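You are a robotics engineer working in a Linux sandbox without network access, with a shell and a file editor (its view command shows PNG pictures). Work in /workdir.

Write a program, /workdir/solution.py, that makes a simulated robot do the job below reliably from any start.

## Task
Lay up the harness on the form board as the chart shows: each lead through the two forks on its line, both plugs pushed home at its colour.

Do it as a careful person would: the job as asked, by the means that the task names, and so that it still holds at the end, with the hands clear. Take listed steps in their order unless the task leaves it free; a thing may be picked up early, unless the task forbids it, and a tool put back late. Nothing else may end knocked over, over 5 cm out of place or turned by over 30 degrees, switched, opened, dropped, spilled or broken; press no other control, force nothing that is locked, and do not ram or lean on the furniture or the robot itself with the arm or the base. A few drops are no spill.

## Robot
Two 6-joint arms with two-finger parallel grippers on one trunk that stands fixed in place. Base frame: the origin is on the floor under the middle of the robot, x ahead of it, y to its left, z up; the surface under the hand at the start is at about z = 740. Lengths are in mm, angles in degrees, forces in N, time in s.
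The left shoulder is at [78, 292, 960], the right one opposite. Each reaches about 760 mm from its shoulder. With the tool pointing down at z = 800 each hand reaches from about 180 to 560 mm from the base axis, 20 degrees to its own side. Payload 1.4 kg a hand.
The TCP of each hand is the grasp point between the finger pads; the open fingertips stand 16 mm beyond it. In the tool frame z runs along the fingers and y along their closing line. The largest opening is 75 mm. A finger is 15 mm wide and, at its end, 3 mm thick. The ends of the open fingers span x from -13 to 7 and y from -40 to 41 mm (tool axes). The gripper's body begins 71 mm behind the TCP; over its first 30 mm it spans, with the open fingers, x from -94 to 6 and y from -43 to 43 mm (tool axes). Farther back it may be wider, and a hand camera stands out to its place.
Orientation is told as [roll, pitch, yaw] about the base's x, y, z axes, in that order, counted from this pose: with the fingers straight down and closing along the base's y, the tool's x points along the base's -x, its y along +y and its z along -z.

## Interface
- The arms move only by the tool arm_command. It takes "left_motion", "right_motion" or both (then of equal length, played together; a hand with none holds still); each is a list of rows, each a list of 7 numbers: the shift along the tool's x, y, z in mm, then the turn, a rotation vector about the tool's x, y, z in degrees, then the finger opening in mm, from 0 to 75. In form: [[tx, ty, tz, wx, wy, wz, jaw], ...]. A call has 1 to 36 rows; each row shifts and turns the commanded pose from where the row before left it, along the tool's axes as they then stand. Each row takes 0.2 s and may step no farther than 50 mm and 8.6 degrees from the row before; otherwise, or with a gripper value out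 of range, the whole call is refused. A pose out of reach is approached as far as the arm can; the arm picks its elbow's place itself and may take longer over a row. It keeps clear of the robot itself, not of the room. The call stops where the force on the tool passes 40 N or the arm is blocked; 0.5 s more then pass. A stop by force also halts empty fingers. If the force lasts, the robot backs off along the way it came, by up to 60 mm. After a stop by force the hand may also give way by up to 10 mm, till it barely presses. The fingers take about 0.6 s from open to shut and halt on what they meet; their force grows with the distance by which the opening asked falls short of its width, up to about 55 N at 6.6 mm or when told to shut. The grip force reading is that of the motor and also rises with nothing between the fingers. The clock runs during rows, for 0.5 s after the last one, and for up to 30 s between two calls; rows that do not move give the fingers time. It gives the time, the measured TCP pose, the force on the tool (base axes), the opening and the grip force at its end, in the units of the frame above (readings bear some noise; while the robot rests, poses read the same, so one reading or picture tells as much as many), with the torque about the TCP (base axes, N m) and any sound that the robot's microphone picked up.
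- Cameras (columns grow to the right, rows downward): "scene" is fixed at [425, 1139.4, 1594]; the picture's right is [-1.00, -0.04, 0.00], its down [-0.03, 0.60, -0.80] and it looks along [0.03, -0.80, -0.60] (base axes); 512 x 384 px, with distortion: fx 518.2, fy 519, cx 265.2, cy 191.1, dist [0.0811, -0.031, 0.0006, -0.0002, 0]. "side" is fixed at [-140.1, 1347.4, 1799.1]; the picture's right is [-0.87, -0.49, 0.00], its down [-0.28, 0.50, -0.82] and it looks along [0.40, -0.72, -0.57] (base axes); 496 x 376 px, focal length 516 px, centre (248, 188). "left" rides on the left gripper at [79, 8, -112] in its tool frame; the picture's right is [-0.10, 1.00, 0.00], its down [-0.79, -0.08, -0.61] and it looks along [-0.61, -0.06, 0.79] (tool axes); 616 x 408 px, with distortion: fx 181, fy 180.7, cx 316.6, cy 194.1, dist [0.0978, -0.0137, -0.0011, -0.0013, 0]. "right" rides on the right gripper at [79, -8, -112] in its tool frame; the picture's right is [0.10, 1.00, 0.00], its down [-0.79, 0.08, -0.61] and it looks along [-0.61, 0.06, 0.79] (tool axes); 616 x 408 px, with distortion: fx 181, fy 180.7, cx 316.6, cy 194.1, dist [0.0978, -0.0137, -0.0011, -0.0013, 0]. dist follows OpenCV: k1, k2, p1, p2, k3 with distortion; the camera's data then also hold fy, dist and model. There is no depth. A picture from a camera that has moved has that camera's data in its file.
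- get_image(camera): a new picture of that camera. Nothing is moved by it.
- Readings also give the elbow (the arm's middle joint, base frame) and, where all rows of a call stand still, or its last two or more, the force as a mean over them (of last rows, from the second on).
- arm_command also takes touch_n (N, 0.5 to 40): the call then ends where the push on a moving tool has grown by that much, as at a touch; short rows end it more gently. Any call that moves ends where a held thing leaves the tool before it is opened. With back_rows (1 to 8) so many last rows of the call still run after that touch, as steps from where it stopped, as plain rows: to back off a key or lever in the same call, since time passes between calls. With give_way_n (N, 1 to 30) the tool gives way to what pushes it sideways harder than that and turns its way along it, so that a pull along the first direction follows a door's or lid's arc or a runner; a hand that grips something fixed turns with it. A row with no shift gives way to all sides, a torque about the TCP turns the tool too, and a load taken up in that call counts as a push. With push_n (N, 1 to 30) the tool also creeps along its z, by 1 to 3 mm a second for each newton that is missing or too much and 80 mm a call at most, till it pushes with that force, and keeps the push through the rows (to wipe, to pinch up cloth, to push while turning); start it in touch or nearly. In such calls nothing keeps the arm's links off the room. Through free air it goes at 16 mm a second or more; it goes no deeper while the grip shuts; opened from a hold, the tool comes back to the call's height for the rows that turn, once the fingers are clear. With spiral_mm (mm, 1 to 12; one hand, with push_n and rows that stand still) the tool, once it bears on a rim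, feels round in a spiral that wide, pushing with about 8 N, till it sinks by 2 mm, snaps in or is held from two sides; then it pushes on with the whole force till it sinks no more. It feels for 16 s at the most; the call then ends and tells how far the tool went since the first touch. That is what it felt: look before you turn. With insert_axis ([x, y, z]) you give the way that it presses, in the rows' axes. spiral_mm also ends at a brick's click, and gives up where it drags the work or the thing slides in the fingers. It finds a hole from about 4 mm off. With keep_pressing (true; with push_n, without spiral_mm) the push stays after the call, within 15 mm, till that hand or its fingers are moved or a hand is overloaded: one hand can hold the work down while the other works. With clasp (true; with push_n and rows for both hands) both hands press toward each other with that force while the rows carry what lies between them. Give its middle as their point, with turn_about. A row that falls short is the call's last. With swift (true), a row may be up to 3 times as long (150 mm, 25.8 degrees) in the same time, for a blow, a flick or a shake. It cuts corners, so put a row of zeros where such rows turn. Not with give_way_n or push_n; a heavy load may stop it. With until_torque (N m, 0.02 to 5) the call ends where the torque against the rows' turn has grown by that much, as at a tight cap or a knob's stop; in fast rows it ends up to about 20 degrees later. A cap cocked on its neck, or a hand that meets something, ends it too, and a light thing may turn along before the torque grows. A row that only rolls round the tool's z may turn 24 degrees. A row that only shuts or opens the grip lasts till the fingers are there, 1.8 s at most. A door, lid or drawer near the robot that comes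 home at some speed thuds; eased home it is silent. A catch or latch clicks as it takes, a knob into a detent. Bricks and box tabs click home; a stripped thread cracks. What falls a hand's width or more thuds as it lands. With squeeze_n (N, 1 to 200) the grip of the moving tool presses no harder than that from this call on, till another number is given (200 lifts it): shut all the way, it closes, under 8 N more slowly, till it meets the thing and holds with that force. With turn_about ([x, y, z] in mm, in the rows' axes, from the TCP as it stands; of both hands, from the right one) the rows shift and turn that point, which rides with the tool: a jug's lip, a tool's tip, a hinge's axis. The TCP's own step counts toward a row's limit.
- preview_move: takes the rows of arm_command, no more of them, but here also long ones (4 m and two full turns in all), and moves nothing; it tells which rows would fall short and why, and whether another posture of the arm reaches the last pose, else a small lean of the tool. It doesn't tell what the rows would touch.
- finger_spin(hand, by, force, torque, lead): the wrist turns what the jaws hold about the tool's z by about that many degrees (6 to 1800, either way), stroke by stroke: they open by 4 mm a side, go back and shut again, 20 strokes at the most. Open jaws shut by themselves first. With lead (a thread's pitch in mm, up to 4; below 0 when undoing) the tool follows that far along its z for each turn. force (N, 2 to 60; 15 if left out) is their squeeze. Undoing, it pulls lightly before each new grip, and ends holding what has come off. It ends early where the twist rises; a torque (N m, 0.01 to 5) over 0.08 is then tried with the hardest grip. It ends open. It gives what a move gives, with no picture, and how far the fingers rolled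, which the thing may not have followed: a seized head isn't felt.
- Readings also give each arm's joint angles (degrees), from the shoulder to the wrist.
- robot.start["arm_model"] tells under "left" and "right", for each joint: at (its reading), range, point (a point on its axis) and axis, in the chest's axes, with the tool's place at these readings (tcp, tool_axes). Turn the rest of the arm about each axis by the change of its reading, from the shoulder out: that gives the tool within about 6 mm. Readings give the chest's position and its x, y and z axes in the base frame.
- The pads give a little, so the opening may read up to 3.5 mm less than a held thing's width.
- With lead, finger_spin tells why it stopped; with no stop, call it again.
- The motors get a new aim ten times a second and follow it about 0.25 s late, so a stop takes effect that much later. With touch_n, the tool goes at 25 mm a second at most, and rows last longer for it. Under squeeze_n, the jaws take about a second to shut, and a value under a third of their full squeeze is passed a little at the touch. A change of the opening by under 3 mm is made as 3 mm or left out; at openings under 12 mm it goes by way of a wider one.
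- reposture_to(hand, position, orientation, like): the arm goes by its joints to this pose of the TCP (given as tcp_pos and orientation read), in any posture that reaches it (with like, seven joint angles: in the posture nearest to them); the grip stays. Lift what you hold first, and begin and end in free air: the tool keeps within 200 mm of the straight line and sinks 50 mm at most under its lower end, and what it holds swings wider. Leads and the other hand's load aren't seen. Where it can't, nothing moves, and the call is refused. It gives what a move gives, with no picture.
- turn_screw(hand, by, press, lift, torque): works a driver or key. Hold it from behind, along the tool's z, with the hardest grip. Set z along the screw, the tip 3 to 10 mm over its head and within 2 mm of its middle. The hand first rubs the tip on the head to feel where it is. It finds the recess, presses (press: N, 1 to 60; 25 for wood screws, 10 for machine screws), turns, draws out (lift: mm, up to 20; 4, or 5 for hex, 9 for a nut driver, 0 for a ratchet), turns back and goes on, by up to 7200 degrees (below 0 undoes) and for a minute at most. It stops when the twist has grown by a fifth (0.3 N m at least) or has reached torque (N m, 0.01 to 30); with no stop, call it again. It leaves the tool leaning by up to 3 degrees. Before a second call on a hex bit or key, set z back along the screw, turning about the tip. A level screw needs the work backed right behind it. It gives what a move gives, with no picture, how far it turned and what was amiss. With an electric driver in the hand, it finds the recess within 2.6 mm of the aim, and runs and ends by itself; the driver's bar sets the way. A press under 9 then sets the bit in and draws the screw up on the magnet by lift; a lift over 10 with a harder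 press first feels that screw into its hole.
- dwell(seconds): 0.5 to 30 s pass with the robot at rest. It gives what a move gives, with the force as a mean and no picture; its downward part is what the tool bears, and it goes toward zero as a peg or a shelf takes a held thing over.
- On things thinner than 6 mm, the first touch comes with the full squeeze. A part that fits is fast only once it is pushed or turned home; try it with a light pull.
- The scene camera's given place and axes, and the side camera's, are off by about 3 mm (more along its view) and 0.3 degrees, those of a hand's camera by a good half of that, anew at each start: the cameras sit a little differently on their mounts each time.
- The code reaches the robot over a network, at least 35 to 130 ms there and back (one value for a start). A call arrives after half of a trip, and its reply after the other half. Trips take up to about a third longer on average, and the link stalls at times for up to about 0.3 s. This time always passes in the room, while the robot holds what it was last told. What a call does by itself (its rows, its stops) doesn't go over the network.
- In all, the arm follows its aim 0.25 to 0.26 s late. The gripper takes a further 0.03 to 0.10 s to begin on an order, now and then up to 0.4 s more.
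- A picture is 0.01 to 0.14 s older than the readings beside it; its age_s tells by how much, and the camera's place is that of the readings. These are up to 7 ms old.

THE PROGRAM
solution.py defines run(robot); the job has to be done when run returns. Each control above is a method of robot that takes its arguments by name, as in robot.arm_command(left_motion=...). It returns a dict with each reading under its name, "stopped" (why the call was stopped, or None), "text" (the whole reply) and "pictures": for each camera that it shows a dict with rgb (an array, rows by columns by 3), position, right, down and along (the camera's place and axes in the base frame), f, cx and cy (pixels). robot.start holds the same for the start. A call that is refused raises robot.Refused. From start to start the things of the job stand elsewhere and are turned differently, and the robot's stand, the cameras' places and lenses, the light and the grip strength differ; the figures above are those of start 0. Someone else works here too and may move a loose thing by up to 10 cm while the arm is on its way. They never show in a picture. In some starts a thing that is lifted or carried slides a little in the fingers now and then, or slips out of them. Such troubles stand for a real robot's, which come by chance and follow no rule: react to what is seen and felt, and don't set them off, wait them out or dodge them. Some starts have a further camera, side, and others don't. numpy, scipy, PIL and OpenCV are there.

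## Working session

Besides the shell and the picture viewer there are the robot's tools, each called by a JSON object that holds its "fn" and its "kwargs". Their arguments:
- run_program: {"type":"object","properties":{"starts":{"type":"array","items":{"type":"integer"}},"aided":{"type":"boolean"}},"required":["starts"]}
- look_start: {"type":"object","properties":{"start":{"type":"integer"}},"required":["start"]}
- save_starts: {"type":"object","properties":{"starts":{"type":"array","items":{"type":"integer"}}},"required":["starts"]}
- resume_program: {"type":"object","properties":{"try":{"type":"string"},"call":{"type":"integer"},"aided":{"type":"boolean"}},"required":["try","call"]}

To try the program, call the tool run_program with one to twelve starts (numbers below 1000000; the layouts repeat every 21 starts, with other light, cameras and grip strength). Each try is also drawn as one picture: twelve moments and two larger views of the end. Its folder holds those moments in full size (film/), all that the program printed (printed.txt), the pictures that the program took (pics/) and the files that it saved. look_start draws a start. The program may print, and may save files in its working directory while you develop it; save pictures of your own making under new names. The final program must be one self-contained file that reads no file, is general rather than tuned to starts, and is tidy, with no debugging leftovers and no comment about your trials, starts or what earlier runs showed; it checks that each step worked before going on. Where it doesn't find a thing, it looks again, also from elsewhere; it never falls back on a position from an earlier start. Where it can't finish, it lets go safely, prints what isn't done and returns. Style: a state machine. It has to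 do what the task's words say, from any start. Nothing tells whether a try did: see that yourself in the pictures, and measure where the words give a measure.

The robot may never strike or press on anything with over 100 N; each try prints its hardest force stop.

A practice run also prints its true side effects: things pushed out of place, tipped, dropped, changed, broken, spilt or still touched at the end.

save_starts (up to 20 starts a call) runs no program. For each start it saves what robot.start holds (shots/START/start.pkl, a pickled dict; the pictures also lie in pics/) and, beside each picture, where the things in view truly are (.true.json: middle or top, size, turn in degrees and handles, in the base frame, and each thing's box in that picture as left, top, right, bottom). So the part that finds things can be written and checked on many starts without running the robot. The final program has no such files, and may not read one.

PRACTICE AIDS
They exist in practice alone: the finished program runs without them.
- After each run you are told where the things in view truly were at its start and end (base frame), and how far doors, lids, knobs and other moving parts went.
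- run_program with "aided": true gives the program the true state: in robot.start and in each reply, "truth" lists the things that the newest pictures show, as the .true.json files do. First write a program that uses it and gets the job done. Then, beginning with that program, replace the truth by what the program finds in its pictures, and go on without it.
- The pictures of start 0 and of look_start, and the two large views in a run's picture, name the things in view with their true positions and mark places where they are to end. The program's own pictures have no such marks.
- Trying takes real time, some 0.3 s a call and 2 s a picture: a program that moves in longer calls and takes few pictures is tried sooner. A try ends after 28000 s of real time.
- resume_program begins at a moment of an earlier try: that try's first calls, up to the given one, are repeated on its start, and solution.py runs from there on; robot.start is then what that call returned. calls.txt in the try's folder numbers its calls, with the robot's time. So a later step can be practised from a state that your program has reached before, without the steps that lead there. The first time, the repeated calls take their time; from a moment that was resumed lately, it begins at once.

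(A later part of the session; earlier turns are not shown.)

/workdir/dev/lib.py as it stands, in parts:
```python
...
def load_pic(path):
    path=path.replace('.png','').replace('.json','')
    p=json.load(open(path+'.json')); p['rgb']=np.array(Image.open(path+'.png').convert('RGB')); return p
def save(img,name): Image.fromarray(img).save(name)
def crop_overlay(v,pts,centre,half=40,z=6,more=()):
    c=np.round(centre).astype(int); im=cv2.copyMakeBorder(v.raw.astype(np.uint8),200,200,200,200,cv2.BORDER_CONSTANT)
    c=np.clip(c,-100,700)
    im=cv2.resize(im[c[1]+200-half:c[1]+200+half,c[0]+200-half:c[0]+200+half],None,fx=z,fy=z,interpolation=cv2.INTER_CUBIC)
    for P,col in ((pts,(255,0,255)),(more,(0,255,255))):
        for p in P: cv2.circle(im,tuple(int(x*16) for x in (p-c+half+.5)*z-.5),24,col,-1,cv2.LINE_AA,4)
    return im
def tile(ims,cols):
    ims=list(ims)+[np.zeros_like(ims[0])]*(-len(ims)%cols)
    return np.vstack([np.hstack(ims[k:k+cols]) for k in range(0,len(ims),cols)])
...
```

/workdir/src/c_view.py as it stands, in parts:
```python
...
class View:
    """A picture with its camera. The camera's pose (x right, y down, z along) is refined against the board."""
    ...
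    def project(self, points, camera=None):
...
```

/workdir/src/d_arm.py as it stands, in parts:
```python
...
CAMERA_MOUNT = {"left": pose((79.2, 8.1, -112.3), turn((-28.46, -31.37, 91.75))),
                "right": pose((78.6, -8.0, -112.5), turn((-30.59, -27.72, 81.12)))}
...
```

```bash
cd /workdir; cat src/d_arm.py
```

```text
# ---------------------------------------------------------------- the arms

CAMERA_MOUNT = {"left": pose((79.2, 8.1, -112.3), turn((-28.46, -31.37, 91.75))),
                "right": pose((78.6, -8.0, -112.5), turn((-30.59, -27.72, 81.12)))}
JOINT_STIFFNESS = np.array([80.0, 80.0, 80.0, 10.0, 10.0, 10.0])
# How far friction lets each joint trail its command, in degrees.
JOINT_PLAY = np.array([0.16, 0.75, 0.36, 0.25, 0.33, 0.25])


class PoseError:
    """Gaussian-process estimate of the step from a hand's read pose to its true one, learnt from board sightings."""

    def __init__(self, chain):
        self.chain, self.sightings, self.weights = chain, [], None

    def describe(self, read, moment):
        q = self.chain.solve(read)[0]
        jac = self.chain.jacobian(q)
        basis = np.zeros((6, 21))
        basis[3:, :6] = 2.0 * jac[3:]
        basis[:, 6:12] = 0.3 * jac
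        basis[:3, 12:15], basis[3:, 15:18] = 7.0 * np.eye(3), 0.4 * np.eye(3)
        basis[:3, 18:] = 1.5 * read[:3, :3]
        place = np.r_[read[:3, 3], 150 * read[:3, 0], 250 * read[:3, 2]]
        return basis, place, moment

    @staticmethod
    def kernel(first, second):
        (basis_a, place_a, time_a), (basis_b, place_b, time_b) = (map(np.array, zip(*s)) for s in (first, second))
        far = norm(place_a[:, None] - place_b[None])
        smooth = np.exp(-0.5 * (far / 250) ** 2)
        local = np.exp(-far / 60 - np.abs(time_a[:, None] - time_b[None]) / 12)
        return (basis_a.reshape(-1, 21) @ basis_b.reshape(-1, 21).T
                + np.kron(smooth, np.diag([4, 4, 4, 0.5, 0.5, 0.5])) + np.kron(local, np.diag([1, 1, 1, 0.1, 0.1, 0.1])))

    def add(self, read, moment, step, covariance):
        self.sightings.append((self.describe(read, moment), step, covariance))
        if len(self.sightings) > 36:
            places = np.array([s[0][1] for s in self.sightings])
            gaps = norm(places[:, None] - places[None]) + 1e6 * np.tri(len(places))
            del self.sightings[int(gaps[:-6].min(1).argmin())]
        self.known = [s[0] for s in self.sightings]
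        gram = self.kernel(self.known, self.known)
        for i, (_, _, noise) in enumerate(self.sightings):
            gram[6 * i:6 * i + 6, 6 * i:6 * i + 6] += noise + 1e-4 * np.eye(6)
        self.inverse = np.linalg.inv(gram)
        self.weights = self.inverse @ np.concatenate([s[1] for s in self.sightings])

    def predict(self, read, moment, with_spread=False):
        here = [self.describe(read, moment)]
        if self.weights is None:
            step, covariance = np.zeros(6), self.kernel(here, here)
        else:
            link = self.kernel(here, self.known)
            step = link @ self.weights
            covariance = self.kernel(here, here) - link @ self.inverse @ link.T if with_spread else None
        return (step, np.sqrt(np.abs(np.diag(covariance)))) if with_spread else step


class Arm:
    """One arm: what it reads, what it was last told, and where its tool truly is."""

    def __init__(self, side, start):
        joints = start["arm_model"][side]["point"]
        base = np.array(start["chest position"]) + [joints[0][0], joints[0][1], joints[1][2]]
        self.side, self.mount, self.outward = side, CAMERA_MOUNT[side], Y if side == "left" else -Y
        self.chain = Chain(base, 1 if side == "right" else -1)
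        self.error = PoseError(self.chain)
        self.take(start)
        self.command, self.jaw = self.read, min(self.width, 75.0)
        self.sag, self.sense = np.zeros(6), np.zeros(6)

    def take(self, reply):
        angles = Rotation.from_euler("xyz", reply[self.side + "_orientation"], degrees=True)
        self.read = pose(reply[self.side + "_tcp_pos"], angles.as_matrix() @ DOWN)
        self.q = np.delete(reply[self.side + "_joint angles"], 2)
        self.force = np.array(reply[self.side + "_contact_force"])
        self.width, self.time = reply[self.side + "_gripper_width"], reply["time"]

    @property
    def tool(self):
        return nudged(self.read, self.error.predict(self.read, self.time))

    def as_read(self, tool):
        """The pose that the arm reads when its tool truly stands at the given one."""
        return nudged(tool, -self.error.predict(tool, self.time))

    @property
    def aim(self):
        """The commanded joint angles."""
        return self.chain.solve(self.command)[0]

    def command_for(self, angles):
        low, high = (JOINT_RANGE + [0.7, -0.7]).T
        return self.chain.forward(np.clip(angles, np.maximum(low, [-360, -360, FOREARM_ANGLE + 12, -360, 0, -360]), high))

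    def path(self, start, goal, count):
        """Joint angles from one read pose to another: along a straight line, or directly where that is out of reach."""
        step, shares = step_between(start, goal), np.arange(1, count + 1) / count
        q0, q1 = self.chain.solve(start)[0], self.chain.solve(goal)[0]
        poses = [nudged(start, step * share) for share in shares]
        angles = [self.chain.solve(p)[0] for p in poses]
        if np.abs(np.diff([q0] + angles, axis=0)).max() < 20 and all(self.chain.margin(p) > 1 for p in poses):
            return angles
        return [q0 + (q1 - q0) * share for share in shares]

    def course(self, angles):
        """Commands that take the joints through rows of angles, each joint led by its sag and its play."""
        commands, before = [], self.q
        for q in angles:
            moving = np.abs(q - before) > 0.15
            self.sense, before = np.where(moving, np.sign(q - before), self.sense), np.where(moving, q, before)
            commands.append(self.command_for(q + self.sag + JOINT_PLAY * self.sense))
        return commands

    def yield_to(self, force, point):
        """How far the soft joints give (degrees) when a point of the tool presses with a force."""
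        lever = self.chain.jacobian(self.q, apply(self.read, point))[:3] / np.radians(1) / 1000
        return np.degrees(lever.T @ force / JOINT_STIFFNESS)

    def joint_step(self, step, point):
        """The change of the joints that moves a point of the tool by a small step; the sticky shoulder rests."""
        weights = np.array([1, 1, 1, 0.6, 0.6, 0.6])
        jac = self.chain.jacobian(self.q, apply(self.read, point)) * weights[:, None]
        return np.linalg.solve(jac.T @ jac + np.diag([0.02, 1e4, 0.05, 0.02, 0.02, 0.02]), jac.T @ (weights * step))


class Rig:
    """The robot's two arms and its cameras."""

    def __init__(self, robot):
        self.robot, self.reply = robot, robot.start
        self.arms = [Arm(side, robot.start) for side in ("left", "right")]
        self.board = None
        self.whites = {}

    def play(self, paths, **options):
        """Sends each arm its list of commanded poses; tells whether all rows ran."""
        length = max(len(p) for p in paths.values())
        stages = [{arm: arm.command for arm in paths}]
        for i in range(length):
            before = stages[-1]
            steps = {arm: step_between(before[arm], path[min(i, len(path) - 1)]) for arm, path in paths.items()}
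            count = int(max(max(norm(s[:3]) / 48, norm(s[3:]) / 8.4) for s in steps.values())) + 1
            stages += [{arm: nudged(before[arm], steps[arm] * (k + 1) / count) for arm in paths} for k in range(count)]
        for first in range(1, len(stages), 36):
            motions = {}
            for arm in paths:
                rows = motions[arm.side + "_motion"] = []
                for stage in stages[first:first + 36]:
                    step = inv(arm.command) @ stage[arm]
                    rows.append([*step[:3, 3].tolist(), *turn_of(step[:3, :3]).tolist(), float(arm.jaw)])
                    arm.command = stage[arm]
            self.reply = self.robot.arm_command(**motions, **options)
            for arm in self.arms:
                arm.take(self.reply)
            if self.reply["stopped"] or "out of reach" in self.reply["text"]:
                for arm in paths:
                    arm.command = arm.read
                return False
        return True

    def move(self, *stages, stride=30.0):
        """Takes the tools through free air by stages, each a true pose for one arm or both."""
        places = {arm: arm.read for stage in stages for arm in stage}
        angles = {arm: [] for arm in places}
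        for stage in stages:
            goals = {**places, **{arm: arm.as_read(tool) for arm, tool in stage.items()}}
            steps = [step_between(places[arm], goals[arm]) for arm in places]
            count = int(max(max(norm(s[:3]), 4.5 * norm(s[3:])) for s in steps) / stride) + 1
            for arm in places:
                angles[arm] += arm.path(places[arm], goals[arm], count)
            places = goals
        done = self.play({arm: arm.course(rows + rows[-1:]) for arm, rows in angles.items()})
        if done:
            for arm in places:
                arm.sag = np.clip(arm.aim - arm.q - JOINT_PLAY * arm.sense, -3, 3)
        return done

    def travel(self, arm, tool):
        """Brings an empty hand over the fittings to a pose."""
        def raised(t):
            return shifted(t, max(0, self.board[2, 3] + 100 - t[2, 3]) * Z)

        near = norm((tool - arm.tool)[:2, 3]) < 25
        stages = [{arm: tool}] if near else [{arm: raised(arm.tool)}, {arm: raised(tool)}, {arm: tool}]
        return self.move(*stages, stride=40) or self.move(*stages[-2:], stride=20)

    def shift_joints(self, arm, *changes):
        """Turns the joints by small angles in turn, taking up the play of those that change their way."""
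        aim, commands = arm.aim, []
        for change in changes:
            sense = np.where(np.abs(change) > 0.07, np.sign(change), arm.sense)
            change, arm.sense = change + 0.85 * JOINT_PLAY * (sense - arm.sense), sense
            rows = max(2, int(np.abs(change).max() / 3) + 1)
            commands += [arm.command_for(aim + change * min(1, (i + 1) / rows)) for i in range(rows + 1)]
            aim = aim + change
        return self.play({arm: commands})

    def set_jaws(self, openings, rows=4):
        for arm, opening in openings.items():
            arm.jaw = opening
        return self.play({arm: [arm.command] * rows for arm in openings})

    def settle(self, arm, tool, point=np.zeros(3), tolerance=1.0, tries=3):
        """Works off, in small steps, what a point of the tool stands off its goal."""
        goal = arm.as_read(tool)
        for _ in range(tries):
            error = np.r_[apply(goal, point) - apply(arm.read, point), step_between(arm.read, goal)[3:]]
            trace("settle", None, error)
            if norm(error[:3]) < tolerance and norm(error[3:]) < 2:
                return
            if norm(error[:3]) > 12 or norm(error[3:]) > 2.5:
                self.move({arm: tool}, stride=10)
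            else:
                self.shift_joints(arm, arm.joint_step(error, point))

    def look(self, arm, learn=True):
        """A picture from a hand, its camera placed by the board where that shows."""
        view = View(self.robot.get_image(camera=arm.side)["pictures"][arm.side], self.whites.get(arm.side))
        view.block_gripper()
        read = arm.read = view.camera @ inv(arm.mount)
        step, spread = arm.error.predict(read, arm.time, True)
        frame = inv(self.board) @ nudged(read, step)
        spread = 2 * spread + [1, 1, 1, 0.3, 0.3, 0.3]
        starts = [np.zeros(6)] + [np.r_[shift, 0, 0, 0] for shift in (5 * Y, -5 * Y, 5 * X, -5 * X)]
        if spread[3:].max() > 2.5:
            starts.insert(0, np.r_[0, 0, 0, view.coarse_turn(frame, arm.mount, min(8, 1.5 * spread[3:].max()))])
        fits = []
        for start in starts:
            fits.append(view.fit_board(frame, arm.mount, spread, start))
            if fits[-1][2] > 0.72 * fits[-1][3]:
                break
        state, covariance, fitting, shown = max(fits, key=lambda fit: fit[2] - 0.3 * fit[3])
        view.placed = fitting >= 25 and fitting > 0.55 * shown
        view.counts = fitting, shown
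        view.tool = self.board @ nudged(frame, state) if view.placed else nudged(read, step)
        if view.placed and learn:
            arm.error.add(read, arm.time, step_between(read, view.tool), covariance)
        view.camera = view.tool @ arm.mount
        return view
```

```bash
cd /workdir; cat src/e_plan.py src/f_find.py src/g_end.py
```

```text
# ---------------------------------------------------------------- grips, reach and clearance

FINGERTIP, FINGER_EDGE, BOOT_WIDTH = 16.0, 5.5, 7.0
FORK_HEIGHT = 55.0
OBSTACLES = np.vstack([HOUSINGS, [[(-BOARD_HALF[0], -BOARD_HALF[1], -40), (BOARD_HALF[0], BOARD_HALF[1], 0)]],
                       [[(x - 21, y - 5, 0), (x + 21, y + 5, FORK_HEIGHT)] for x, y in FORKS]])


def hand_spheres(opening):
    """Centres (tool frame) and radii that outline the fingers, the gripper's body, its camera and its motor."""
    spheres = []
    for z in (16, 11, 5, -3, -12, -22, -33, -44, -55, -66):
        thickness = np.interp(-z, (-16, 12, 41, 66), (3, 8.5, 21, 28))
        for x, y in itertools.product(np.linspace(z - 22, FINGER_EDGE, 2 + (16 - z) // 12), (1, 0, -1)):
            spheres.append((x, y * (opening / 2 + thickness), z, 0))
    spheres += [(x, y, -79, 8) for x in np.linspace(-86, -2, 6) for y in np.linspace(-37, 37, 5)]
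    spheres += [(86, 0, -120, 38), (35, 0, -135, 25), (-44, 0, -125, 42)]
    spheres = np.array(spheres, float)
    return spheres[:, :3], spheres[:, 3]


HAND_CENTRES, HAND_RADII = hand_spheres(14)


def boot_grip(roll, tilt):
    """The tool's pose in the plug's frame: fingers shut on the round boot, their straight edge behind the body."""
    lean = np.radians([abs(roll), tilt])
    rotation = turn(roll * Y) @ turn(-tilt * X) @ np.array([[0, 1, 0], [1, 0, 0], [0, 0, -1.0]])
    beyond = (BODY_HALF[2] - 1 - (BOOT_WIDTH / 2 + 3) * np.sin(lean[0])) / np.cos(lean[0]) - 6 * abs(np.sin(lean[1]))
    edge = np.array([0, -BODY_HALF[1] - (BODY_HALF[2] if tilt > 0 else beyond) * abs(np.tan(lean[1])), 0])
    return pose(edge - rotation @ [FINGER_EDGE, 0, FINGERTIP - max(beyond, 3.5)], rotation)


def clearance(chain, board, tool):
    """How far the hand and wrist keep from the board's fittings and the table; the fingertips may come closer."""
    joints = chain.frames(chain.solve(tool)[0])[0]
    centres = apply(inv(board), np.vstack([apply(tool, HAND_CENTRES), joints[3:5], (joints[2] + 2 * joints[3]) / 3]))
    gaps = np.maximum(OBSTACLES[:, 0] - centres[:, None], centres[:, None] - OBSTACLES[:, 1])
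    distance = norm(np.maximum(gaps, 0)) + np.minimum(gaps.max(2), 0)
    lying = centres[:, 2] + BOARD_THICKNESS
    tips = np.r_[HAND_CENTRES[:, 2] > 0, False, False, False]
    on_board = gaps[:, len(HOUSINGS), :2].max(1) < -4
    distance[tips & on_board, len(HOUSINGS)] += 8
    lying[tips] += 8
    return float(np.min(np.minimum(distance.min(1), lying) - np.r_[HAND_RADII, 50, 45, 40]))


def room(arm, board, tool):
    """How comfortably an arm stands at a pose: below 0 where it can't reach or would touch something."""
    reach = arm.chain.margin(arm.as_read(tool)) - 3
    return reach if reach < 0 else min(reach, 4 * (clearance(arm.chain, board, tool) - 1.5))


def plan_grip(arm, board, plug, stops=()):
    """The easiest grip on a lying plug that also serves at the stops (plug poses): its cost and the grip, or None."""
    best = None
    rolls, tilts = (range(-40, 41, 5), (0, 10, -10)) if stops else (range(-65, 66, 5), range(-30, 31, 10))
    for cost, roll, tilt in sorted((abs(r) + max(0, abs(r) - 30) + 1.5 * abs(t), r, t) for r in rolls for t in tilts):
        if best and cost >= best[0]:
            break
        grip, rooms = boot_grip(roll, tilt), []
        for place in (plug, shifted(plug, 50 * Z), *stops):
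            rooms.append(room(arm, board, place @ grip))
            if rooms[-1] < 0:
                break
        cost += 1.5 * max(0, 10 - min(rooms)) + max(0, 18 - min(rooms[2:], default=18))
        if min(rooms) >= 0 and (not best or cost < best[0]):
            best = cost, grip
    return best


def facing(position, way):
    """A level plug's pose with its nose pointing that way."""
    return pose(position, turn(np.degrees(np.arctan2(-way[0], way[1])) * Z))


def socket_poses(colour):
    """Poses (board frame) of a lead's two plugs when they are home."""
    a, _, b, _ = LINES[colour]
    return (facing([a[0], a[1] - BODY_HALF[1], HOLE_HEIGHT], Y), facing([b[0], b[1] + BODY_HALF[1], HOLE_HEIGHT], -Y))


def laying_poses(colour):
    """Poses (board frame) of a lead's plugs that let it sag into both its forks."""
    first, second = (np.r_[FORKS[i], 0] for i in (0, LINES[colour][1]))
    inward = 4 * np.sign(second[0]) * X
    way = unit(second - first - 2 * inward)
    a = first + inward - 95 * way
    return facing(a + 42 * Z, -way), facing(a + (LEAD_LENGTH[colour] - 10) * way + 52 * Z, way)


# ---------------------------------------------------------------- finding the board and the plugs

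TABLE_HEIGHT = 740.0


def plan_grid(x_range, y_range, z, cell):
    xs, ys = np.arange(*x_range, cell), np.arange(*y_range, cell)
    return np.stack(np.broadcast_arrays(xs[:, None], ys[None], z), -1).astype(float)


def find_board(view):
    """The board's pose as a view shows it, and how many of its marks fit; None where it doesn't show."""
    cell, half = 4.0, (65, 95)
    grid = plan_grid((100, 1000), (-800, 800), TABLE_HEIGHT + BOARD_THICKNESS, cell)
    pixels = view.project(grid)
    plan = np.where(view.open_at(pixels), np.minimum(sample(view.maps["white"], pixels), 0.8), 0.3).astype(np.float32)
    local = plan_grid(*[(-h * cell, (h + 0.5) * cell) for h in half], 0, cell)
    guesses = []
    for yaw in range(-24, 25, 3):
        beyond = (np.abs(local @ turn(yaw * Z))[..., :2] - BOARD_HALF).max(-1)
        inside, outside = (beyond < 0) & (beyond > -30), (beyond > 0) & (beyond < 24)
        pattern = (inside / inside.sum() - outside / outside.sum()).astype(np.float32)
        _, score, _, (j, i) = cv2.minMaxLoc(cv2.matchTemplate(plan, pattern, cv2.TM_CCORR))
        guesses.append((score, pose(grid[i + half[0], j + half[1]], turn(yaw * Z))))
    guess = max(guesses, key=lambda g: g[0])[1]
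    state, _, fitting, shown = view.fit_board(np.eye(4), inv(guess) @ view.camera, (12, 12, 5, 0.3, 0.3, 2),
                                              spans=(5, 4, 3, 2.5, 2))
    if fitting < max(50, 0.4 * shown):
        return None
    return guess @ inv(nudged(np.eye(4), state)), fitting


def rest_height(points):
    """Height of the surface (board frame) under points: the board or the table."""
    return np.where(np.all(np.abs(points[..., :2]) < BOARD_HALF, -1), 0.0, -BOARD_THICKNESS)


def plug_probes():
    """Points in a lying plug's frame that should show its colour, and points around it that should not."""
    inside = [(x, y, z) for x in (-7, 0, 7) for y in (-11, -4, 4, 11) for z in (-3, 6)]
    inside += [(x, y, 1) for x in (-4, 4) for y in (17, 23)] * 3 + [(0, y, -3) for y in (-28, -34, -40)]
    outside = [(x, y, 0) for x in (-17, 17) for y in (-12, -4, 4, 12)] + [(x, 32, 0) for x in (-6, 0, 6)]
    outside += [(x, y, 0) for x in (-1, 1) for x, y in ((13 * x, 23), (9 * x, -21), (9 * x, -27))] + [(0, -19, 0)] * 2
    return np.array(inside, float), np.array(outside, float)


PROBES_INSIDE, PROBES_OUTSIDE = plug_probes()


def find_plugs(view, board, colour):
    """Plugs of a colour that lie on the table or the board: pairs of a worth up to 1 and a pose, best first."""
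    cell = 2.5
    grid = plan_grid((-230, 380), (-700, 700), 0, cell)
    grid[..., 2] = rest_height(grid) + BODY_HALF[2]
    pixels = view.project(apply(board, grid))
    plan = sample(view.purity(colour), pixels) * view.open_at(pixels, 1)
    bulk, around = cv2.blur(plan, (7, 7)), cv2.blur(plan, (33, 33))
    peaks = (bulk > 0.5) & (around < 0.45) & (bulk + 1e-3 >= cv2.dilate(bulk, np.ones((9, 9), np.uint8)))
    count, _, _, middles = cv2.connectedComponentsWithStats(cv2.dilate(peaks.astype(np.uint8), np.ones((3, 3), np.uint8)))
    eye, found = apply(inv(board), view.camera[:3, 3]), []
    turns = np.array([turn(yaw * Z) for yaw in range(0, 360, 10)])
    shifts = plan_grid((-12, 13), (-12, 13), 0, 3).reshape(-1, 3)
    ring = 42 * turns[::2, :, 0] - BODY_HALF[2] * Z
    for j, i in np.round(middles[1:count]).astype(int):
        middle = grid[i, j]
        if ray_hits_boxes(middle, (eye - middle)[None], HOUSINGS + [[2.0], [-2.0]], 1)[0]:
            continue
        on_paper = np.mean(sample(view.maps["white"], view.project(apply(board, middle + ring))) > 0.45) > 0.4
        if on_paper and np.any(np.abs(middle[:2]) > BOARD_HALF + 25):
            continue
        worth = 0
        for probes, sign in ((PROBES_INSIDE, 1), (PROBES_OUTSIDE, -1)):
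            points = middle + shifts[:, None, None] + np.einsum("tij,pj->tpi", turns, probes)
            worth = worth + sign * sample(view.purity(colour), view.project(apply(board, points))).mean(-1)
        s, t = np.unravel_index(worth.argmax(), worth.shape)
        place = middle + shifts[s]
        place[2] = rest_height(place) + BODY_HALF[2]
        found.append((float(worth[s, t]), board @ pose(place, turns[t])))
    kept = []
    for worth, plug in sorted(found, key=lambda f: -f[0]):
        if worth > 0.4 and all(norm(plug[:3, 3] - other[:3, 3]) > 30 for _, other in kept):
            kept.append((worth, plug))
    return kept


# ---------------------------------------------------------------- handling one plug

LOOSE, HELD, HOME = "loose", "held", "home"
LYING_SPREAD, HELD_SPREAD = (5, 5, 0.3, 0.7, 0.7, 8), (0.7, 0.5, 0.5, 1.5, 1, 2)
SLID_SPREAD, SEATED_SPREAD = (1.5, 4, 3, 12, 6, 5), (0.5, 5, 0.3, 0.7, 0.7, 0.7)
WIDE_SPANS = (14, 11, 8, 6, 4, 3, 2, 2)


class End:
    """One end of a lead with the hand that works it."""

    def __init__(self, rig, colour, index):
        self.rig, self.colour, self.index, self.arm = rig, colour, index, rig.arms[index]
        self.socket = rig.board @ socket_poses(colour)[index]
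        self.stops = (self.socket, self.before_socket(18))
        self.state, self.lying, self.final = LOOSE, None, False
        self.hold = self.first_hold = None

    def before_socket(self, gap, offset=(0, 0), roll=0):
        return self.socket @ pose([offset[0], -NOSE_LENGTH - gap, offset[1]], turn(roll * Y))

    def tool_for(self, plug):
        return plug @ inv(self.hold)

    def eased(self, plug, most=60):
        """The tool's pose that carries the plug there, rolled about the lead no more than reach and room ask for."""
        tools = {roll: self.tool_for(plug @ pose(rotation=turn(roll * Y))) for roll in range(-most, most + 1, 5)}
        return tools[max(tools, key=lambda roll: min(room(self.arm, self.rig.board, tools[roll]), 12) - 0.1 * abs(roll))]

    @property
    def plug(self):
        return self.socket if self.state == HOME else self.arm.tool @ self.hold if self.state == HELD else self.lying

    def sight(self, reach):
        """Finds the lying plug anew, within reach of where it was; tells whether it is there."""
        view, board = self.rig.look(self.arm), self.rig.board
        plug, share = view.fit_plug(board, self.colour, self.lying, LYING_SPREAD)
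        if share < 0.7:
            guesses = [p for _, p in find_plugs(view, board, self.colour) if norm(p[:3, 3] - self.lying[:3, 3]) < reach]
            fits = [view.fit_plug(board, self.colour, p, LYING_SPREAD) for p in guesses[:4]]
            plug, share = max(fits + [(plug, share)], key=lambda f: f[1])
        trace("sight", self, view, plug, share)
        self.lying = plug if share > 0.5 else None
        return share > 0.5

    def pick(self, grip, final):
        """Takes the plug by its boot; tells whether the hand holds it. Breaks off if the plug has moved."""
        rig, arm, planned = self.rig, self.arm, self.lying
        slant, tip = abs(grip[0, 2]), FINGERTIP * Z

        def tool(back, out, height, opening):
            """Short of the plug by back, drawn out towards the wrist, the open lower finger at that height."""
            drawn = self.lying @ pose([0, -back, 0]) @ grip
            return shifted(drawn, (height + slant * (opening - BOOT_WIDTH) / 2) * Z - out * drawn[:3, 2] * [1, 1, 0])

        arm.jaw = 18
        rig.travel(arm, tool(6, 10, 70, 18))
        for height in (20, None):
            if not self.sight(150):
                return False
            change = step_between(planned, self.lying)
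            if norm(change[:3]) > 25 or abs(change[5]) > 12:
                return False
            if height:
                rig.move({arm: tool(6, 10, height, 18)}, stride=20)
        rig.settle(arm, tool(6, 10, 18, 18), tip, 2, 2)
        rig.move({arm: tool(6, 10, 3, 18)}, stride=6)
        rig.settle(arm, tool(6, 0, 1 if final else 0, 18), tip, 1.8, 2)
        for attempt in range(3):
            if final:
                arm.jaw = 12
                rig.shift_joints(arm, np.zeros(6), arm.joint_step(np.r_[9 * self.lying[:3, 1], 0, 0, 0], tip))
            rig.shift_joints(arm, arm.yield_to(-2.5 * Z, tip))
            rig.set_jaws({arm: 0})
            view = rig.look(arm, learn=False)
            plug, share = view.fit_plug(rig.board, self.colour, self.lying, (5, 8, 0.3, 1, 0.7, 8), spans=WIDE_SPANS)
            self.hold = self.first_hold = inv(view.tool) @ plug
            trace("shut", self, view, plug, share, arm.force)
            if share < 0.5:
                break
            self.lying = plug
            if self.grip_is_sound(final):
                self.state, self.final = HELD, final
                return True
            rig.set_jaws({arm: 16})
            rig.shift_joints(arm, arm.yield_to(2.5 * Z, tip))
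            rig.settle(arm, tool(4, -2 * attempt - 2, 1 if final else -1, 16), tip, 1.8, 2)
        self.let_go()
        return False

    def grip_is_sound(self, final):
        """Whether the fingers hold the boot well inside their tips; for the socket, also close behind the body."""
        boot = apply(self.hold, BOOT)
        if final:
            return 6.2 < self.arm.width < 8.5 and -3 < boot[0] < 5 and abs(boot[1]) < 5 and boot[2] < FINGERTIP + 1
        return 4 < self.arm.width < 8.5 and -3 < boot[0] < 14 and abs(boot[1]) < 5 and boot[2] < FINGERTIP + 1

    def check_hold(self):
        """Measures anew how the plug sits in the fingers; tells whether it is still held."""
        view, board = self.rig.look(self.arm), self.rig.board
        plug, share = view.fit_plug(board, self.colour, view.tool @ self.first_hold, HELD_SPREAD, BOOT)
        if share < 0.7:
            slid, better = view.fit_plug(board, self.colour, view.tool @ self.hold, SLID_SPREAD, BOOT, WIDE_SPANS)
            if better > max(0.5, share + 0.15):
                plug, share, self.first_hold = slid, better, inv(view.tool) @ slid
        trace("hold", self, view, plug, share)
        if share > 0.4:
            self.hold = inv(view.tool) @ plug
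        if share > 0.4 and self.arm.width > 2.5:
            return True
        self.state, self.lying = LOOSE, None
        return False

    def let_go(self):
        """Opens the fingers a little and draws them up and away from the plug."""
        self.rig.set_jaws({self.arm: 16})
        tool = self.arm.tool
        clear = shifted(tool, -14 * tool[:3, 2] - 3 * tool[:3, 0] + 4 * Z)
        self.rig.move({self.arm: clear}, {self.arm: shifted(clear, 35 * Z)}, stride=12)

    def nose_place(self, learn):
        """Where the nose's tip stands from the middle of the socket's mouth, in the socket's axes."""
        self.view = self.rig.look(self.arm, learn)
        plug = self.view.tool @ self.hold
        place = apply(inv(self.socket) @ plug, NOSE_TIP) - BODY_HALF[1] * Y
        trace("nose", self, self.view, plug, 0, place, turn_of((inv(self.socket) @ plug)[:3, :3]), self.arm.force)
        return place

    def seated_depth(self, view, guess):
        """How deep the nose of a plug that sits in its socket is in, and the share of its outline that fits."""
        plug, share = view.fit_plug(self.rig.board, self.colour, self.before_socket(-guess), SEATED_SPREAD)
        trace("seated", self, view, plug, share, (inv(self.socket) @ plug)[1, 3] + NOSE_LENGTH)
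        return (inv(self.socket) @ plug)[1, 3] + NOSE_LENGTH, share

    def insert(self, offset):
        """Feeds the nose into the socket's mouth and, if it enters, pushes the plug home; tells whether it is."""
        rig, arm, way = self.rig, self.arm, self.socket[:3, 1]
        nose, start = apply(self.hold, NOSE_TIP), self.tool_for(self.before_socket(4, offset))
        for _ in range(4):
            rig.settle(arm, start, nose, 0.8, 3)
            place = self.nose_place(True)
            if norm(place[::2] - offset) < 1.2 and abs(place[1] + 4) < 2.5:
                break
        ahead, press = arm.joint_step(np.r_[way, 0, 0, 0], nose), arm.yield_to(way, nose)
        before = arm.aim
        rig.shift_joints(arm, (1 - place[1]) * ahead, 3 * ahead + 9 * press)
        depth = self.nose_place(False)[1]
        if 1 < depth < 4:
            twist = arm.joint_step(np.r_[0, 0, 0, 7 * way], nose)
            rig.shift_joints(arm, twist, -2 * twist, twist)
            depth = self.nose_place(False)[1]
        home = False
        for force in (15, 6) if depth >= 4 else ():
            pushed = rig.shift_joints(arm, 4 * ahead + force * press)
            depth = self.nose_place(False)[1]
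            depth, share = self.seated_depth(self.view, depth)
            home = depth > 10.5 and share > 0.5
            if home or not pushed:
                break
        rig.shift_joints(arm, before + (depth - place[1]) * ahead - arm.aim)
        if not home:
            rig.shift_joints(arm, -(depth + 6) * ahead)
        return home
```

```bash
cd /workdir; cat dev/trace.py dev/pre.py dev/e11.py dev/e13.py dev/e14.py dev/press.py dev/lib.py dev/show.py; cat tmp/a.py
```

```text
import pickle,time
np.set_printoptions(precision=1,suppress=True,linewidth=200)
SPY=None
class Spy:
    def __init__(s,robot):
        global SPY; SPY=s
        s.robot=robot; s.start=robot.start; s.Refused=robot.Refused; s.log=[]; s.truth=robot.start.get('truth'); s.n=0; s.t0=time.time(); s.ev=[]; s.lines=[]
    def __getattr__(s,name):
        f=getattr(s.robot,name)
        def g(**kw):
            r=f(**kw); s.n+=1
            if r.get('truth'): s.truth=r['truth']
            s.log.append((name,kw,{k:v for k,v in r.items() if k!='pictures'}))
            if name!='get_image' and name!='preview_move':
                ex=[l for l in r['text'].split('\n') if l.split(':')[0] not in r and 'joints allow' not in l]
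                if r['stopped'] or ex or 'sound' in r: say('   #',s.n,r['stopped'],[x[:150] for x in ex],r.get('sound'))
            return r
        return g
    def dump(s): open('trace.txt','w').write('\n'.join(s.lines)+'\n'); pickle.dump(s.log,open('log.pkl','wb')); pickle.dump(s.ev,open('ev.pkl','wb')); print('real',round(time.time()-s.t0))
    def plug(s,col,near):
        if not s.truth: return None
        T=s.truth['things'] if isinstance(s.truth,dict) else s.truth
        T=[t for t in T if t['name']==col+' plug']
        return min(T,key=lambda t:norm(np.array(t['centre'])-near)) if T else None
def tplug(t):
    R=turn(t['yaw']*Z); return pose(np.array(t['centre'])+[0,0,.5]-2*R[:,1],R)
R0=np.array([[0,1,0],[1,0,0],[0,0,-1.]])
def rt(G): return f"{np.degrees(np.arctan2(G[0,2],-G[2,2])):.0f}/{np.degrees(np.arcsin(G[1,2])):.0f}"
def trace(tag,e,*a):
    name=e.colour[0]+'AB'[e.index] if hasattr(e,'index') else ''
    if tag=='settle': SPY.lines.append(f'{SPY.n} ~ {a[0]}'); return
    if a and isinstance(a[0],View):
        v,p,s=a[:3]; t=SPY.plug(e.colour,p[:3,3]); H=inv(v.tool)@p
        SPY.ev.append((SPY.n,tag,e.colour,e.index,v.camera,v.tool,p,s,t,e.rig.board))
        d=''
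        if t: d=f"err {apply(p,[0,2,0])-t['centre']} y{(np.degrees(np.arctan2(-p[0,1],p[1,1]))-t['yaw']+180)%360-180:.0f} p{180-np.degrees(np.arccos(p[2,1]))-t['tilt']:.0f}"
        if t and tag=='nose':
            ax=turn(t['yaw']*Z)@turn((t['tilt']-90)*X)@Y; d+=f" TRUE {apply(inv(e.socket),t['centre']+24*ax)-14*Y} p{t['tilt']-90}"
        h=f"boot {apply(H,BOOT)} {turn_of(H[:3,:3]@R0)} w {e.arm.width}" if tag in('shut','hold') else ''
        say(SPY.n,tag,name,v.counts,f'{s:.2f}',h,d,*[round(float(x),1) if isinstance(x,float) else x for x in a[3:]])
    else: say(SPY.n,tag,name,*a)
def say(*a): SPY.lines.append(' '.join(map(str,a)))
def note(*a): say(*a); print(*a)


def setup(robot):
    robot=Spy(robot); rig=Rig(robot)
    Bs=[find_board(View(robot.start['pictures'][c])) for c in ('scene','side') if c in robot.start['pictures']]
    rig.board=pose([530,50*round(np.mean([b[0][1,3] for b in Bs if b])/50),752])
    T=robot.truth['things'] if isinstance(robot.truth,dict) else robot.truth
    def end(col,i):
        e=End(rig,col,i); e.lying=sorted([tplug(t) for t in T if t['name']==col+' plug'],key=lambda p:-p[1,3])[i]; return e
    return robot,rig,end
def park(rig,a): rig.travel(a,pose(np.array([400,0,930])+300*a.outward,turn(-a.outward[1]*90*Z)@DOWN))
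def take(e):
    rig=e.rig
    for k in range(3):
        if e.lying is None: return False
        f=plan_grip(e.arm,rig.board,e.lying,e.stops); g=f or plan_grip(e.arm,rig.board,e.lying)
        if not g: note('no grip',e.colour,e.index); return False
        ok=e.pick(g[1],bool(f)); note(SPY.n,'pick',e.colour,e.index,bool(f),rt(g[1]),ok)
        if ok: return True


def run(robot):
    robot=Spy(robot); rig=Rig(robot)
    Bs=[find_board(View(robot.start['pictures'][c])) for c in ('scene','side') if c in robot.start['pictures']]
    rig.board=pose([530,50*round(np.mean([b[0][1,3] for b in Bs if b])/50),752]); b=rig.board[:3,3]
    T=robot.truth['things'] if isinstance(robot.truth,dict) else robot.truth
    def park(a): rig.travel(a,pose(np.array([400,0,930])+300*a.outward,turn(-a.outward[1]*90*Z)@DOWN))
    try:
      for a in rig.arms: rig.look(a)
      for a in rig.arms: park(a); rig.look(a)
      for col in COLOURS:
        ends=[End(rig,col,i) for i in (0,1)]
        P=sorted([tplug(t) for t in T if t['name']==col+' plug'],key=lambda p:-p[1,3])
        for e,p in zip(ends,P): e.lying=p
        def take(e):
            for k in range(3):
                if e.lying is None: return False
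                f=plan_grip(e.arm,rig.board,e.lying,e.stops); g=f or plan_grip(e.arm,rig.board,e.lying)
                if not g: note('no grip',col,e.index); return False
                ok=e.pick(g[1],bool(f)); note(robot.n,'pick',col,e.index,bool(f),rt(g[1]),ok)
                if ok: return True
        if not all(take(e) for e in ends[::-1]):
            for e in ends:
                if e.state==HELD: e.let_go()
                park(e.arm)
            continue
        A,B=ends
        def both(f): return {e.arm:e.eased(f(e)) for e in ends}
        def lift(): rig.move({e.arm:shifted(e.arm.tool,30*Z) for e in ends},both(lambda e:shifted(e.plug,140*Z)),stride=20)
        lift()
        if not (A.final and B.final):
            L=LEAD_LENGTH[col]-20
            spot={e:facing([b[0]-145,0,749]+L/2*e.arm.outward,e.arm.outward) for e in ends}
            rig.move(both(lambda e:shifted(spot[e],140*Z)),stride=25)
            for e in ends: e.check_hold()
            rig.move({e.arm:e.eased(shifted(spot[e],15*Z),25) for e in ends},stride=20)
            for e in ends:
                if not e.final:
                    rig.move({e.arm:e.eased(spot[e],25)},stride=6); e.let_go(); e.state,e.lying=LOOSE,shifted(spot[e],-1.5*Z); take(e)
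            lift()
        lay={e:rig.board@laying_poses(col)[e.index] for e in ends}
        rig.move(both(lambda e:shifted(lay[e],85*Z)),stride=25)
        for e in ends: e.check_hold()
        rig.move(both(lambda e:shifted(lay[e],75*Z)),both(lambda e:lay[e]),stride=12)
        fk=b+np.r_[FORKS[LINES[col][1]],0]; way=unit((B.socket[:3,3]-fk)*[1,1,0])
        rest=LEAD_LENGTH[col]-norm((A.socket[:3,3]-b)[:2]-FORKS[0])-146-15
        rig.move({A.arm:A.tool_for(shifted(A.before_socket(18),22*Z)),B.arm:B.eased(facing(fk+rest*way+52*Z,way))},{A.arm:A.tool_for(A.before_socket(18))},stride=10)
        for e in ends:
            if e is B:
                rig.move({B.arm:B.tool_for(shifted(B.before_socket(18),32*Z))},{B.arm:B.tool_for(B.before_socket(18))},stride=10)
            if not e.check_hold(): note('lost',col,e.index); e.let_go(); park(e.arm); continue
            for k,off in enumerate(((0,-1),(0,1),(0,-3),(0,-1))):
                ok=e.insert(np.array(off))
                if ok: break
            e.let_go(); e.state=HOME; t=robot.plug(col,e.socket[:3,3])
            note(robot.n,'insert',col,e.index,k,ok,apply(inv(e.socket),t['centre'])-2*Y)
            park(e.arm)
      robot.get_image(camera='scene')
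    finally: robot.dump()


def run(robot):
    robot,rig,end=setup(robot)
    try:
        k=int(abs(robot.start['left_tcp_pos'][0]*10))%4
        e=end(('red','green')[k//2],k%2); note('end',e.colour,e.index)
        arm=e.arm; rig.look(arm); park(rig,arm); rig.look(arm)
        if not take(e): return
        rig.move({arm:shifted(arm.tool,120*Z)},{arm:e.tool_for(shifted(e.before_socket(18),80*Z))},{arm:e.tool_for(e.before_socket(18))},stride=20)
        way=e.socket[:3,1]; e.check_hold(); nose=apply(e.hold,NOSE_TIP)
        rng=np.random.default_rng(1)
        def full_step(step):
            jac=arm.chain.jacobian(arm.q,apply(arm.read,nose))
            return np.linalg.solve(jac.T@jac+0.003*np.eye(6),jac.T@step)
        ahead=full_step(np.r_[way,0,0,0]); press=arm.yield_to(way,nose); say('ahead',ahead*10,'press',press*10,'q',arm.q)
        s=np.sign(press); s[1:3]=1
        for name,delta,ramp in (('small',np.array([1,2.2,2,1.5,1.5,1.5]),(.5,0)),('slow',np.array([1,2.2,2,1.5,1.5,1.5]),(.8,.6,.4,.2,0)),('big',np.array([1.5,3,3,2.5,2.5,2.5]),(.6,.3,0))):
          say('----',name)
          for trial in range(2):
            off=rng.uniform(-3,3,2); goal=e.tool_for(e.before_socket(12,off))
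            aim=arm.chain.solve(arm.as_read(goal))[0]+arm.sag+JOINT_PLAY*s
            for it in range(4):
                rig.play({arm:[arm.command_for(aim-f*delta*s) for f in (1,1,1,*ramp,0,0)]})
                view=rig.look(arm); tool=view.tool
                err=np.r_[apply(goal,nose)-apply(tool,nose),step_between(tool,goal)[3:]]
                say(robot.n,name,trial,it,'err',err,'lag',(arm.aim-arm.q).round(2)*10)
                if it<3: aim=aim+full_step(err)
            adv=6*ahead; adv=np.where(adv*s>0,adv,0); adv[1:3]=0
            rig.play({arm:[arm.command_for(aim+f*adv) for f in (.5,1,1,1)]})
            t2=rig.look(arm).tool; say(robot.n,'advance',(apply(t2,nose)-apply(tool,nose))@e.socket[:3,:3],'pred',(arm.chain.jacobian(arm.q,apply(arm.read,nose))[:3]@adv)@e.socket[:3,:3])
        # squaring against the housing with a soft grip
        say('---- square')
        arm.sense=s.copy(); arm.sag=arm.aim-arm.q-JOINT_PLAY*s
        for sq,force in ((200,8),(12,8),(6,8),(3,8)):
            goal=e.tool_for(e.before_socket(2,(0,10))); rig.move({arm:goal},stride=6); e.nose_place(True); aim=arm.aim
            rig.shift_joints(arm,4*ahead,ahead+force*press); e.nose_place(False)
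            rig.play({arm:[arm.command]*6},squeeze_n=sq); say('sq',sq,arm.width,rig.reply[arm.side+'_grip_force']); e.nose_place(False)
            rig.play({arm:[arm.command]*6},squeeze_n=200); say('hard',arm.width,rig.reply[arm.side+'_grip_force']); e.nose_place(False)
            rig.shift_joints(arm,aim-arm.aim-8*ahead); e.nose_place(True); e.check_hold()
    finally: robot.dump()


def run(robot):
    robot,rig,end=setup(robot)
    try:
        arm=rig.arms[1]; park(rig,rig.arms[0])
        q0=np.array([31.9,58,58.2,35,100,-61.3])
        rig.play({arm:arm.course(arm.path(arm.read,arm.chain.forward(q0),12))})
        def rec(tag):
            q=arm.chain.solve(arm.read)[0]
            say(robot.n,tag,'cmd',((arm.aim-q0)*10).round(0),'q',((arm.q-q0)*10).round(0),'dp',arm.read[:3,3]-arm.command[:3,3],'t',round(arm.time,1))
        def go(*qs): rig.play({arm:[arm.chain.forward(q) for q in qs]})
        E=np.eye(6)
        go(q0,q0); rec('start')
        for name,d,n in (('weak',np.array([0,-.52,1,-.55,0,0])*.3,14),('q3',E[2]*.15,14),('q4',E[3]*.12,10),('q1',E[0]*.08,10)):
            for k in list(range(1,n+1))+list(range(n-1,-1,-1)):
                go(q0+k*d); rec(name)
        dl=np.array([1,2.2,2,1.5,1.5,1.5])
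        for k in range(4): go(*[q0-f*dl for f in (1,1,1,.5,0,0,0)]); rec('same')
        for k in range(4):
            go(*[q0-dl]*3); rec('back'); go(q0); rec('fore'); go(q0,q0,q0); rec('hold')
        for k in range(3):
            go(*[q0-3*dl]*3); rec('back3'); go(q0-2*dl,q0-dl,q0-.5*dl,q0-.2*dl,q0); rec('fore'); go(q0,q0,q0); rec('hold')
    finally: robot.dump()
import sys
exec(open('dev/lib.py').read())
np.set_printoptions(precision=1)
for d in sys.argv[1:]:
    EV=pickle.load(open(f'runs/{d}/ev.pkl','rb')); L=pickle.load(open(f'runs/{d}/log.pkl','rb')); prev=None
    for n,tag,col,i,cam,tool,p,s,t,board in EV:
        if tag!='nose' or not t: continue
        S=board@socket_poses(col)[i]
        ax=turn(t['yaw']*Z)@turn((t['tilt']-90)*X)@Y; tr=apply(inv(S),t['centre']+24*ax)-14*Y; est=apply(inv(S)@p,NOSE_TIP)-14*Y
        r=[l[2] for l in L[:n] if l[0]=='arm_command'][-1]; f=np.array(r[('left','right')[i]+'_contact_force'])@S[:3,1]
        yaw=(t['yaw']-180*i+180)%360-180
        if f<-5 and prev is not None and prev[0]==(col,i) and prev[3]>-5 and prev[1][1]<1:
            print(d[9:],n,col[0]+'AB'[i],'before',prev[1],'est-true z %.1f'%(prev[2][2]-prev[1][2]),'after',tr,'p',t['tilt']-90,'yaw',yaw,'h',np.diff(t['foot_top_z'])[0],'IN' if tr[1]>4 else 'funnel' if tr[1]>0.9 else '')
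        prev=((col,i),tr,est,f)
import glob,pickle,json,sys
from PIL import Image
for f in sorted(glob.glob('/workdir/src/*.py')): exec(compile(open(f).read(),f,'exec'))
np.set_printoptions(precision=2,suppress=True,linewidth=190)
def load_pic(path):
    path=path.replace('.png','').replace('.json','')
    p=json.load(open(path+'.json')); p['rgb']=np.array(Image.open(path+'.png').convert('RGB')); return p
def save(img,name): Image.fromarray(img).save(name)
def crop_overlay(v,pts,centre,half=40,z=6,more=()):
    c=np.round(centre).astype(int); im=cv2.copyMakeBorder(v.raw.astype(np.uint8),200,200,200,200,cv2.BORDER_CONSTANT)
    c=np.clip(c,-100,700)
    im=cv2.resize(im[c[1]+200-half:c[1]+200+half,c[0]+200-half:c[0]+200+half],None,fx=z,fy=z,interpolation=cv2.INTER_CUBIC)
    for P,col in ((pts,(255,0,255)),(more,(0,255,255))):
        for p in P: cv2.circle(im,tuple(int(x*16) for x in (p-c+half+.5)*z-.5),24,col,-1,cv2.LINE_AA,4)
    return im
def tile(ims,cols):
    ims=list(ims)+[np.zeros_like(ims[0])]*(-len(ims)%cols)
    return np.vstack([np.hstack(ims[k:k+cols]) for k in range(0,len(ims),cols)])
def picmap(d):
    L=pickle.load(open(f'/workdir/runs/{d}/log.pkl','rb'))
    fs=sorted([f for f in glob.glob(f'/workdir/runs/{d}/pics/*.png') if '/000_' not in f],key=lambda f:int(f.split('/')[-1].split('_')[0]))
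    ns=[i+1 for i,l in enumerate(L) if l[0]=='get_image']
    return dict(zip(ns,fs)) if len(ns)==len(fs) else print('mismatch',len(ns),len(fs))
exec(open('/workdir/dev/lib.py').read())
sys.path.insert(0,'/workdir/dev'); from mont import mont
a=sys.argv[1:]; d=a[0]; M=picmap(d); crop=None; sc=1
if a[1].startswith('z'): crop=(220,120,420,290); sc=float(a[1][1:]); a=a[1:]
mont([M[int(n)] for n in a[2:]],'/workdir/tmp/m.png',int(a[1]),sc,crop)
exec(open('dev/lib.py').read())
A={'left':[],'right':[]}
for i in range(20):
  out=f'{i:2d}'
  for s in ('left','right'):
    fs=[f'shots/{i}/pics/000_{s}']+[f for d in (16,18) for f in sorted(glob.glob(f'runs/0{d}_start{i}/pics/00[1-6]_{s}.png'))[:2]][:3]
    for k,f in enumerate(fs):
        v=View(load_pic(f)); t=v.fingertips(CAMERA_MOUNT[s],75); out+=f' {s[0]} {None if t is None else t.round(1)}'
        if k==0 and t is not None: A[s].append(t)
  print(out)
for s in A: print(np.mean(A[s],0),np.std(A[s],0))
```

View /workdir/start0/pics/000_scene.png

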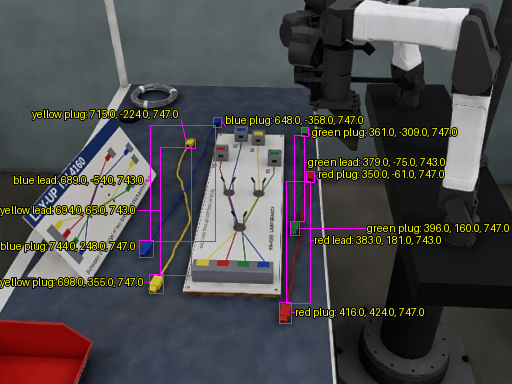

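```bash
cd /workdir; ls runs; cat > tmp/b.py <<'E'
exec(open('dev/lib.py').read())
ims=[]
for d in ('016_start0','016_start3','016_start9','016_start14'):
    fs=sorted(glob.glob(f'runs/{d}/pics/*.png'))
    for s in ('left','right'):
        for f in [f for f in fs if s in f][1:3]:
            v=View(load_pic(f))
            for side in (-1,1):
                c=v.project([5.5,side*39,16],CAMERA_MOUNT[s])
                ims.append(crop_overlay(v,[c],c,20,4))
save(tile(ims,8),'tmp/m.png')
E
python3 tmp/b.py
```

```text
002_start1
003_start0
004_start0
005_start0
006_start0
007_start0
008_start0
009_start0
010_start0
011_start0
012_start0
013_start0
014_start0
015_start0
015_start1
015_start2
015_start3
016_start0
016_start14
016_start3
016_start9
017_start0
017_start3
017_start9
018_start0
018_start1
018_start10
018_start12
018_start14
018_start15
018_start3
018_start9
019_start0
```

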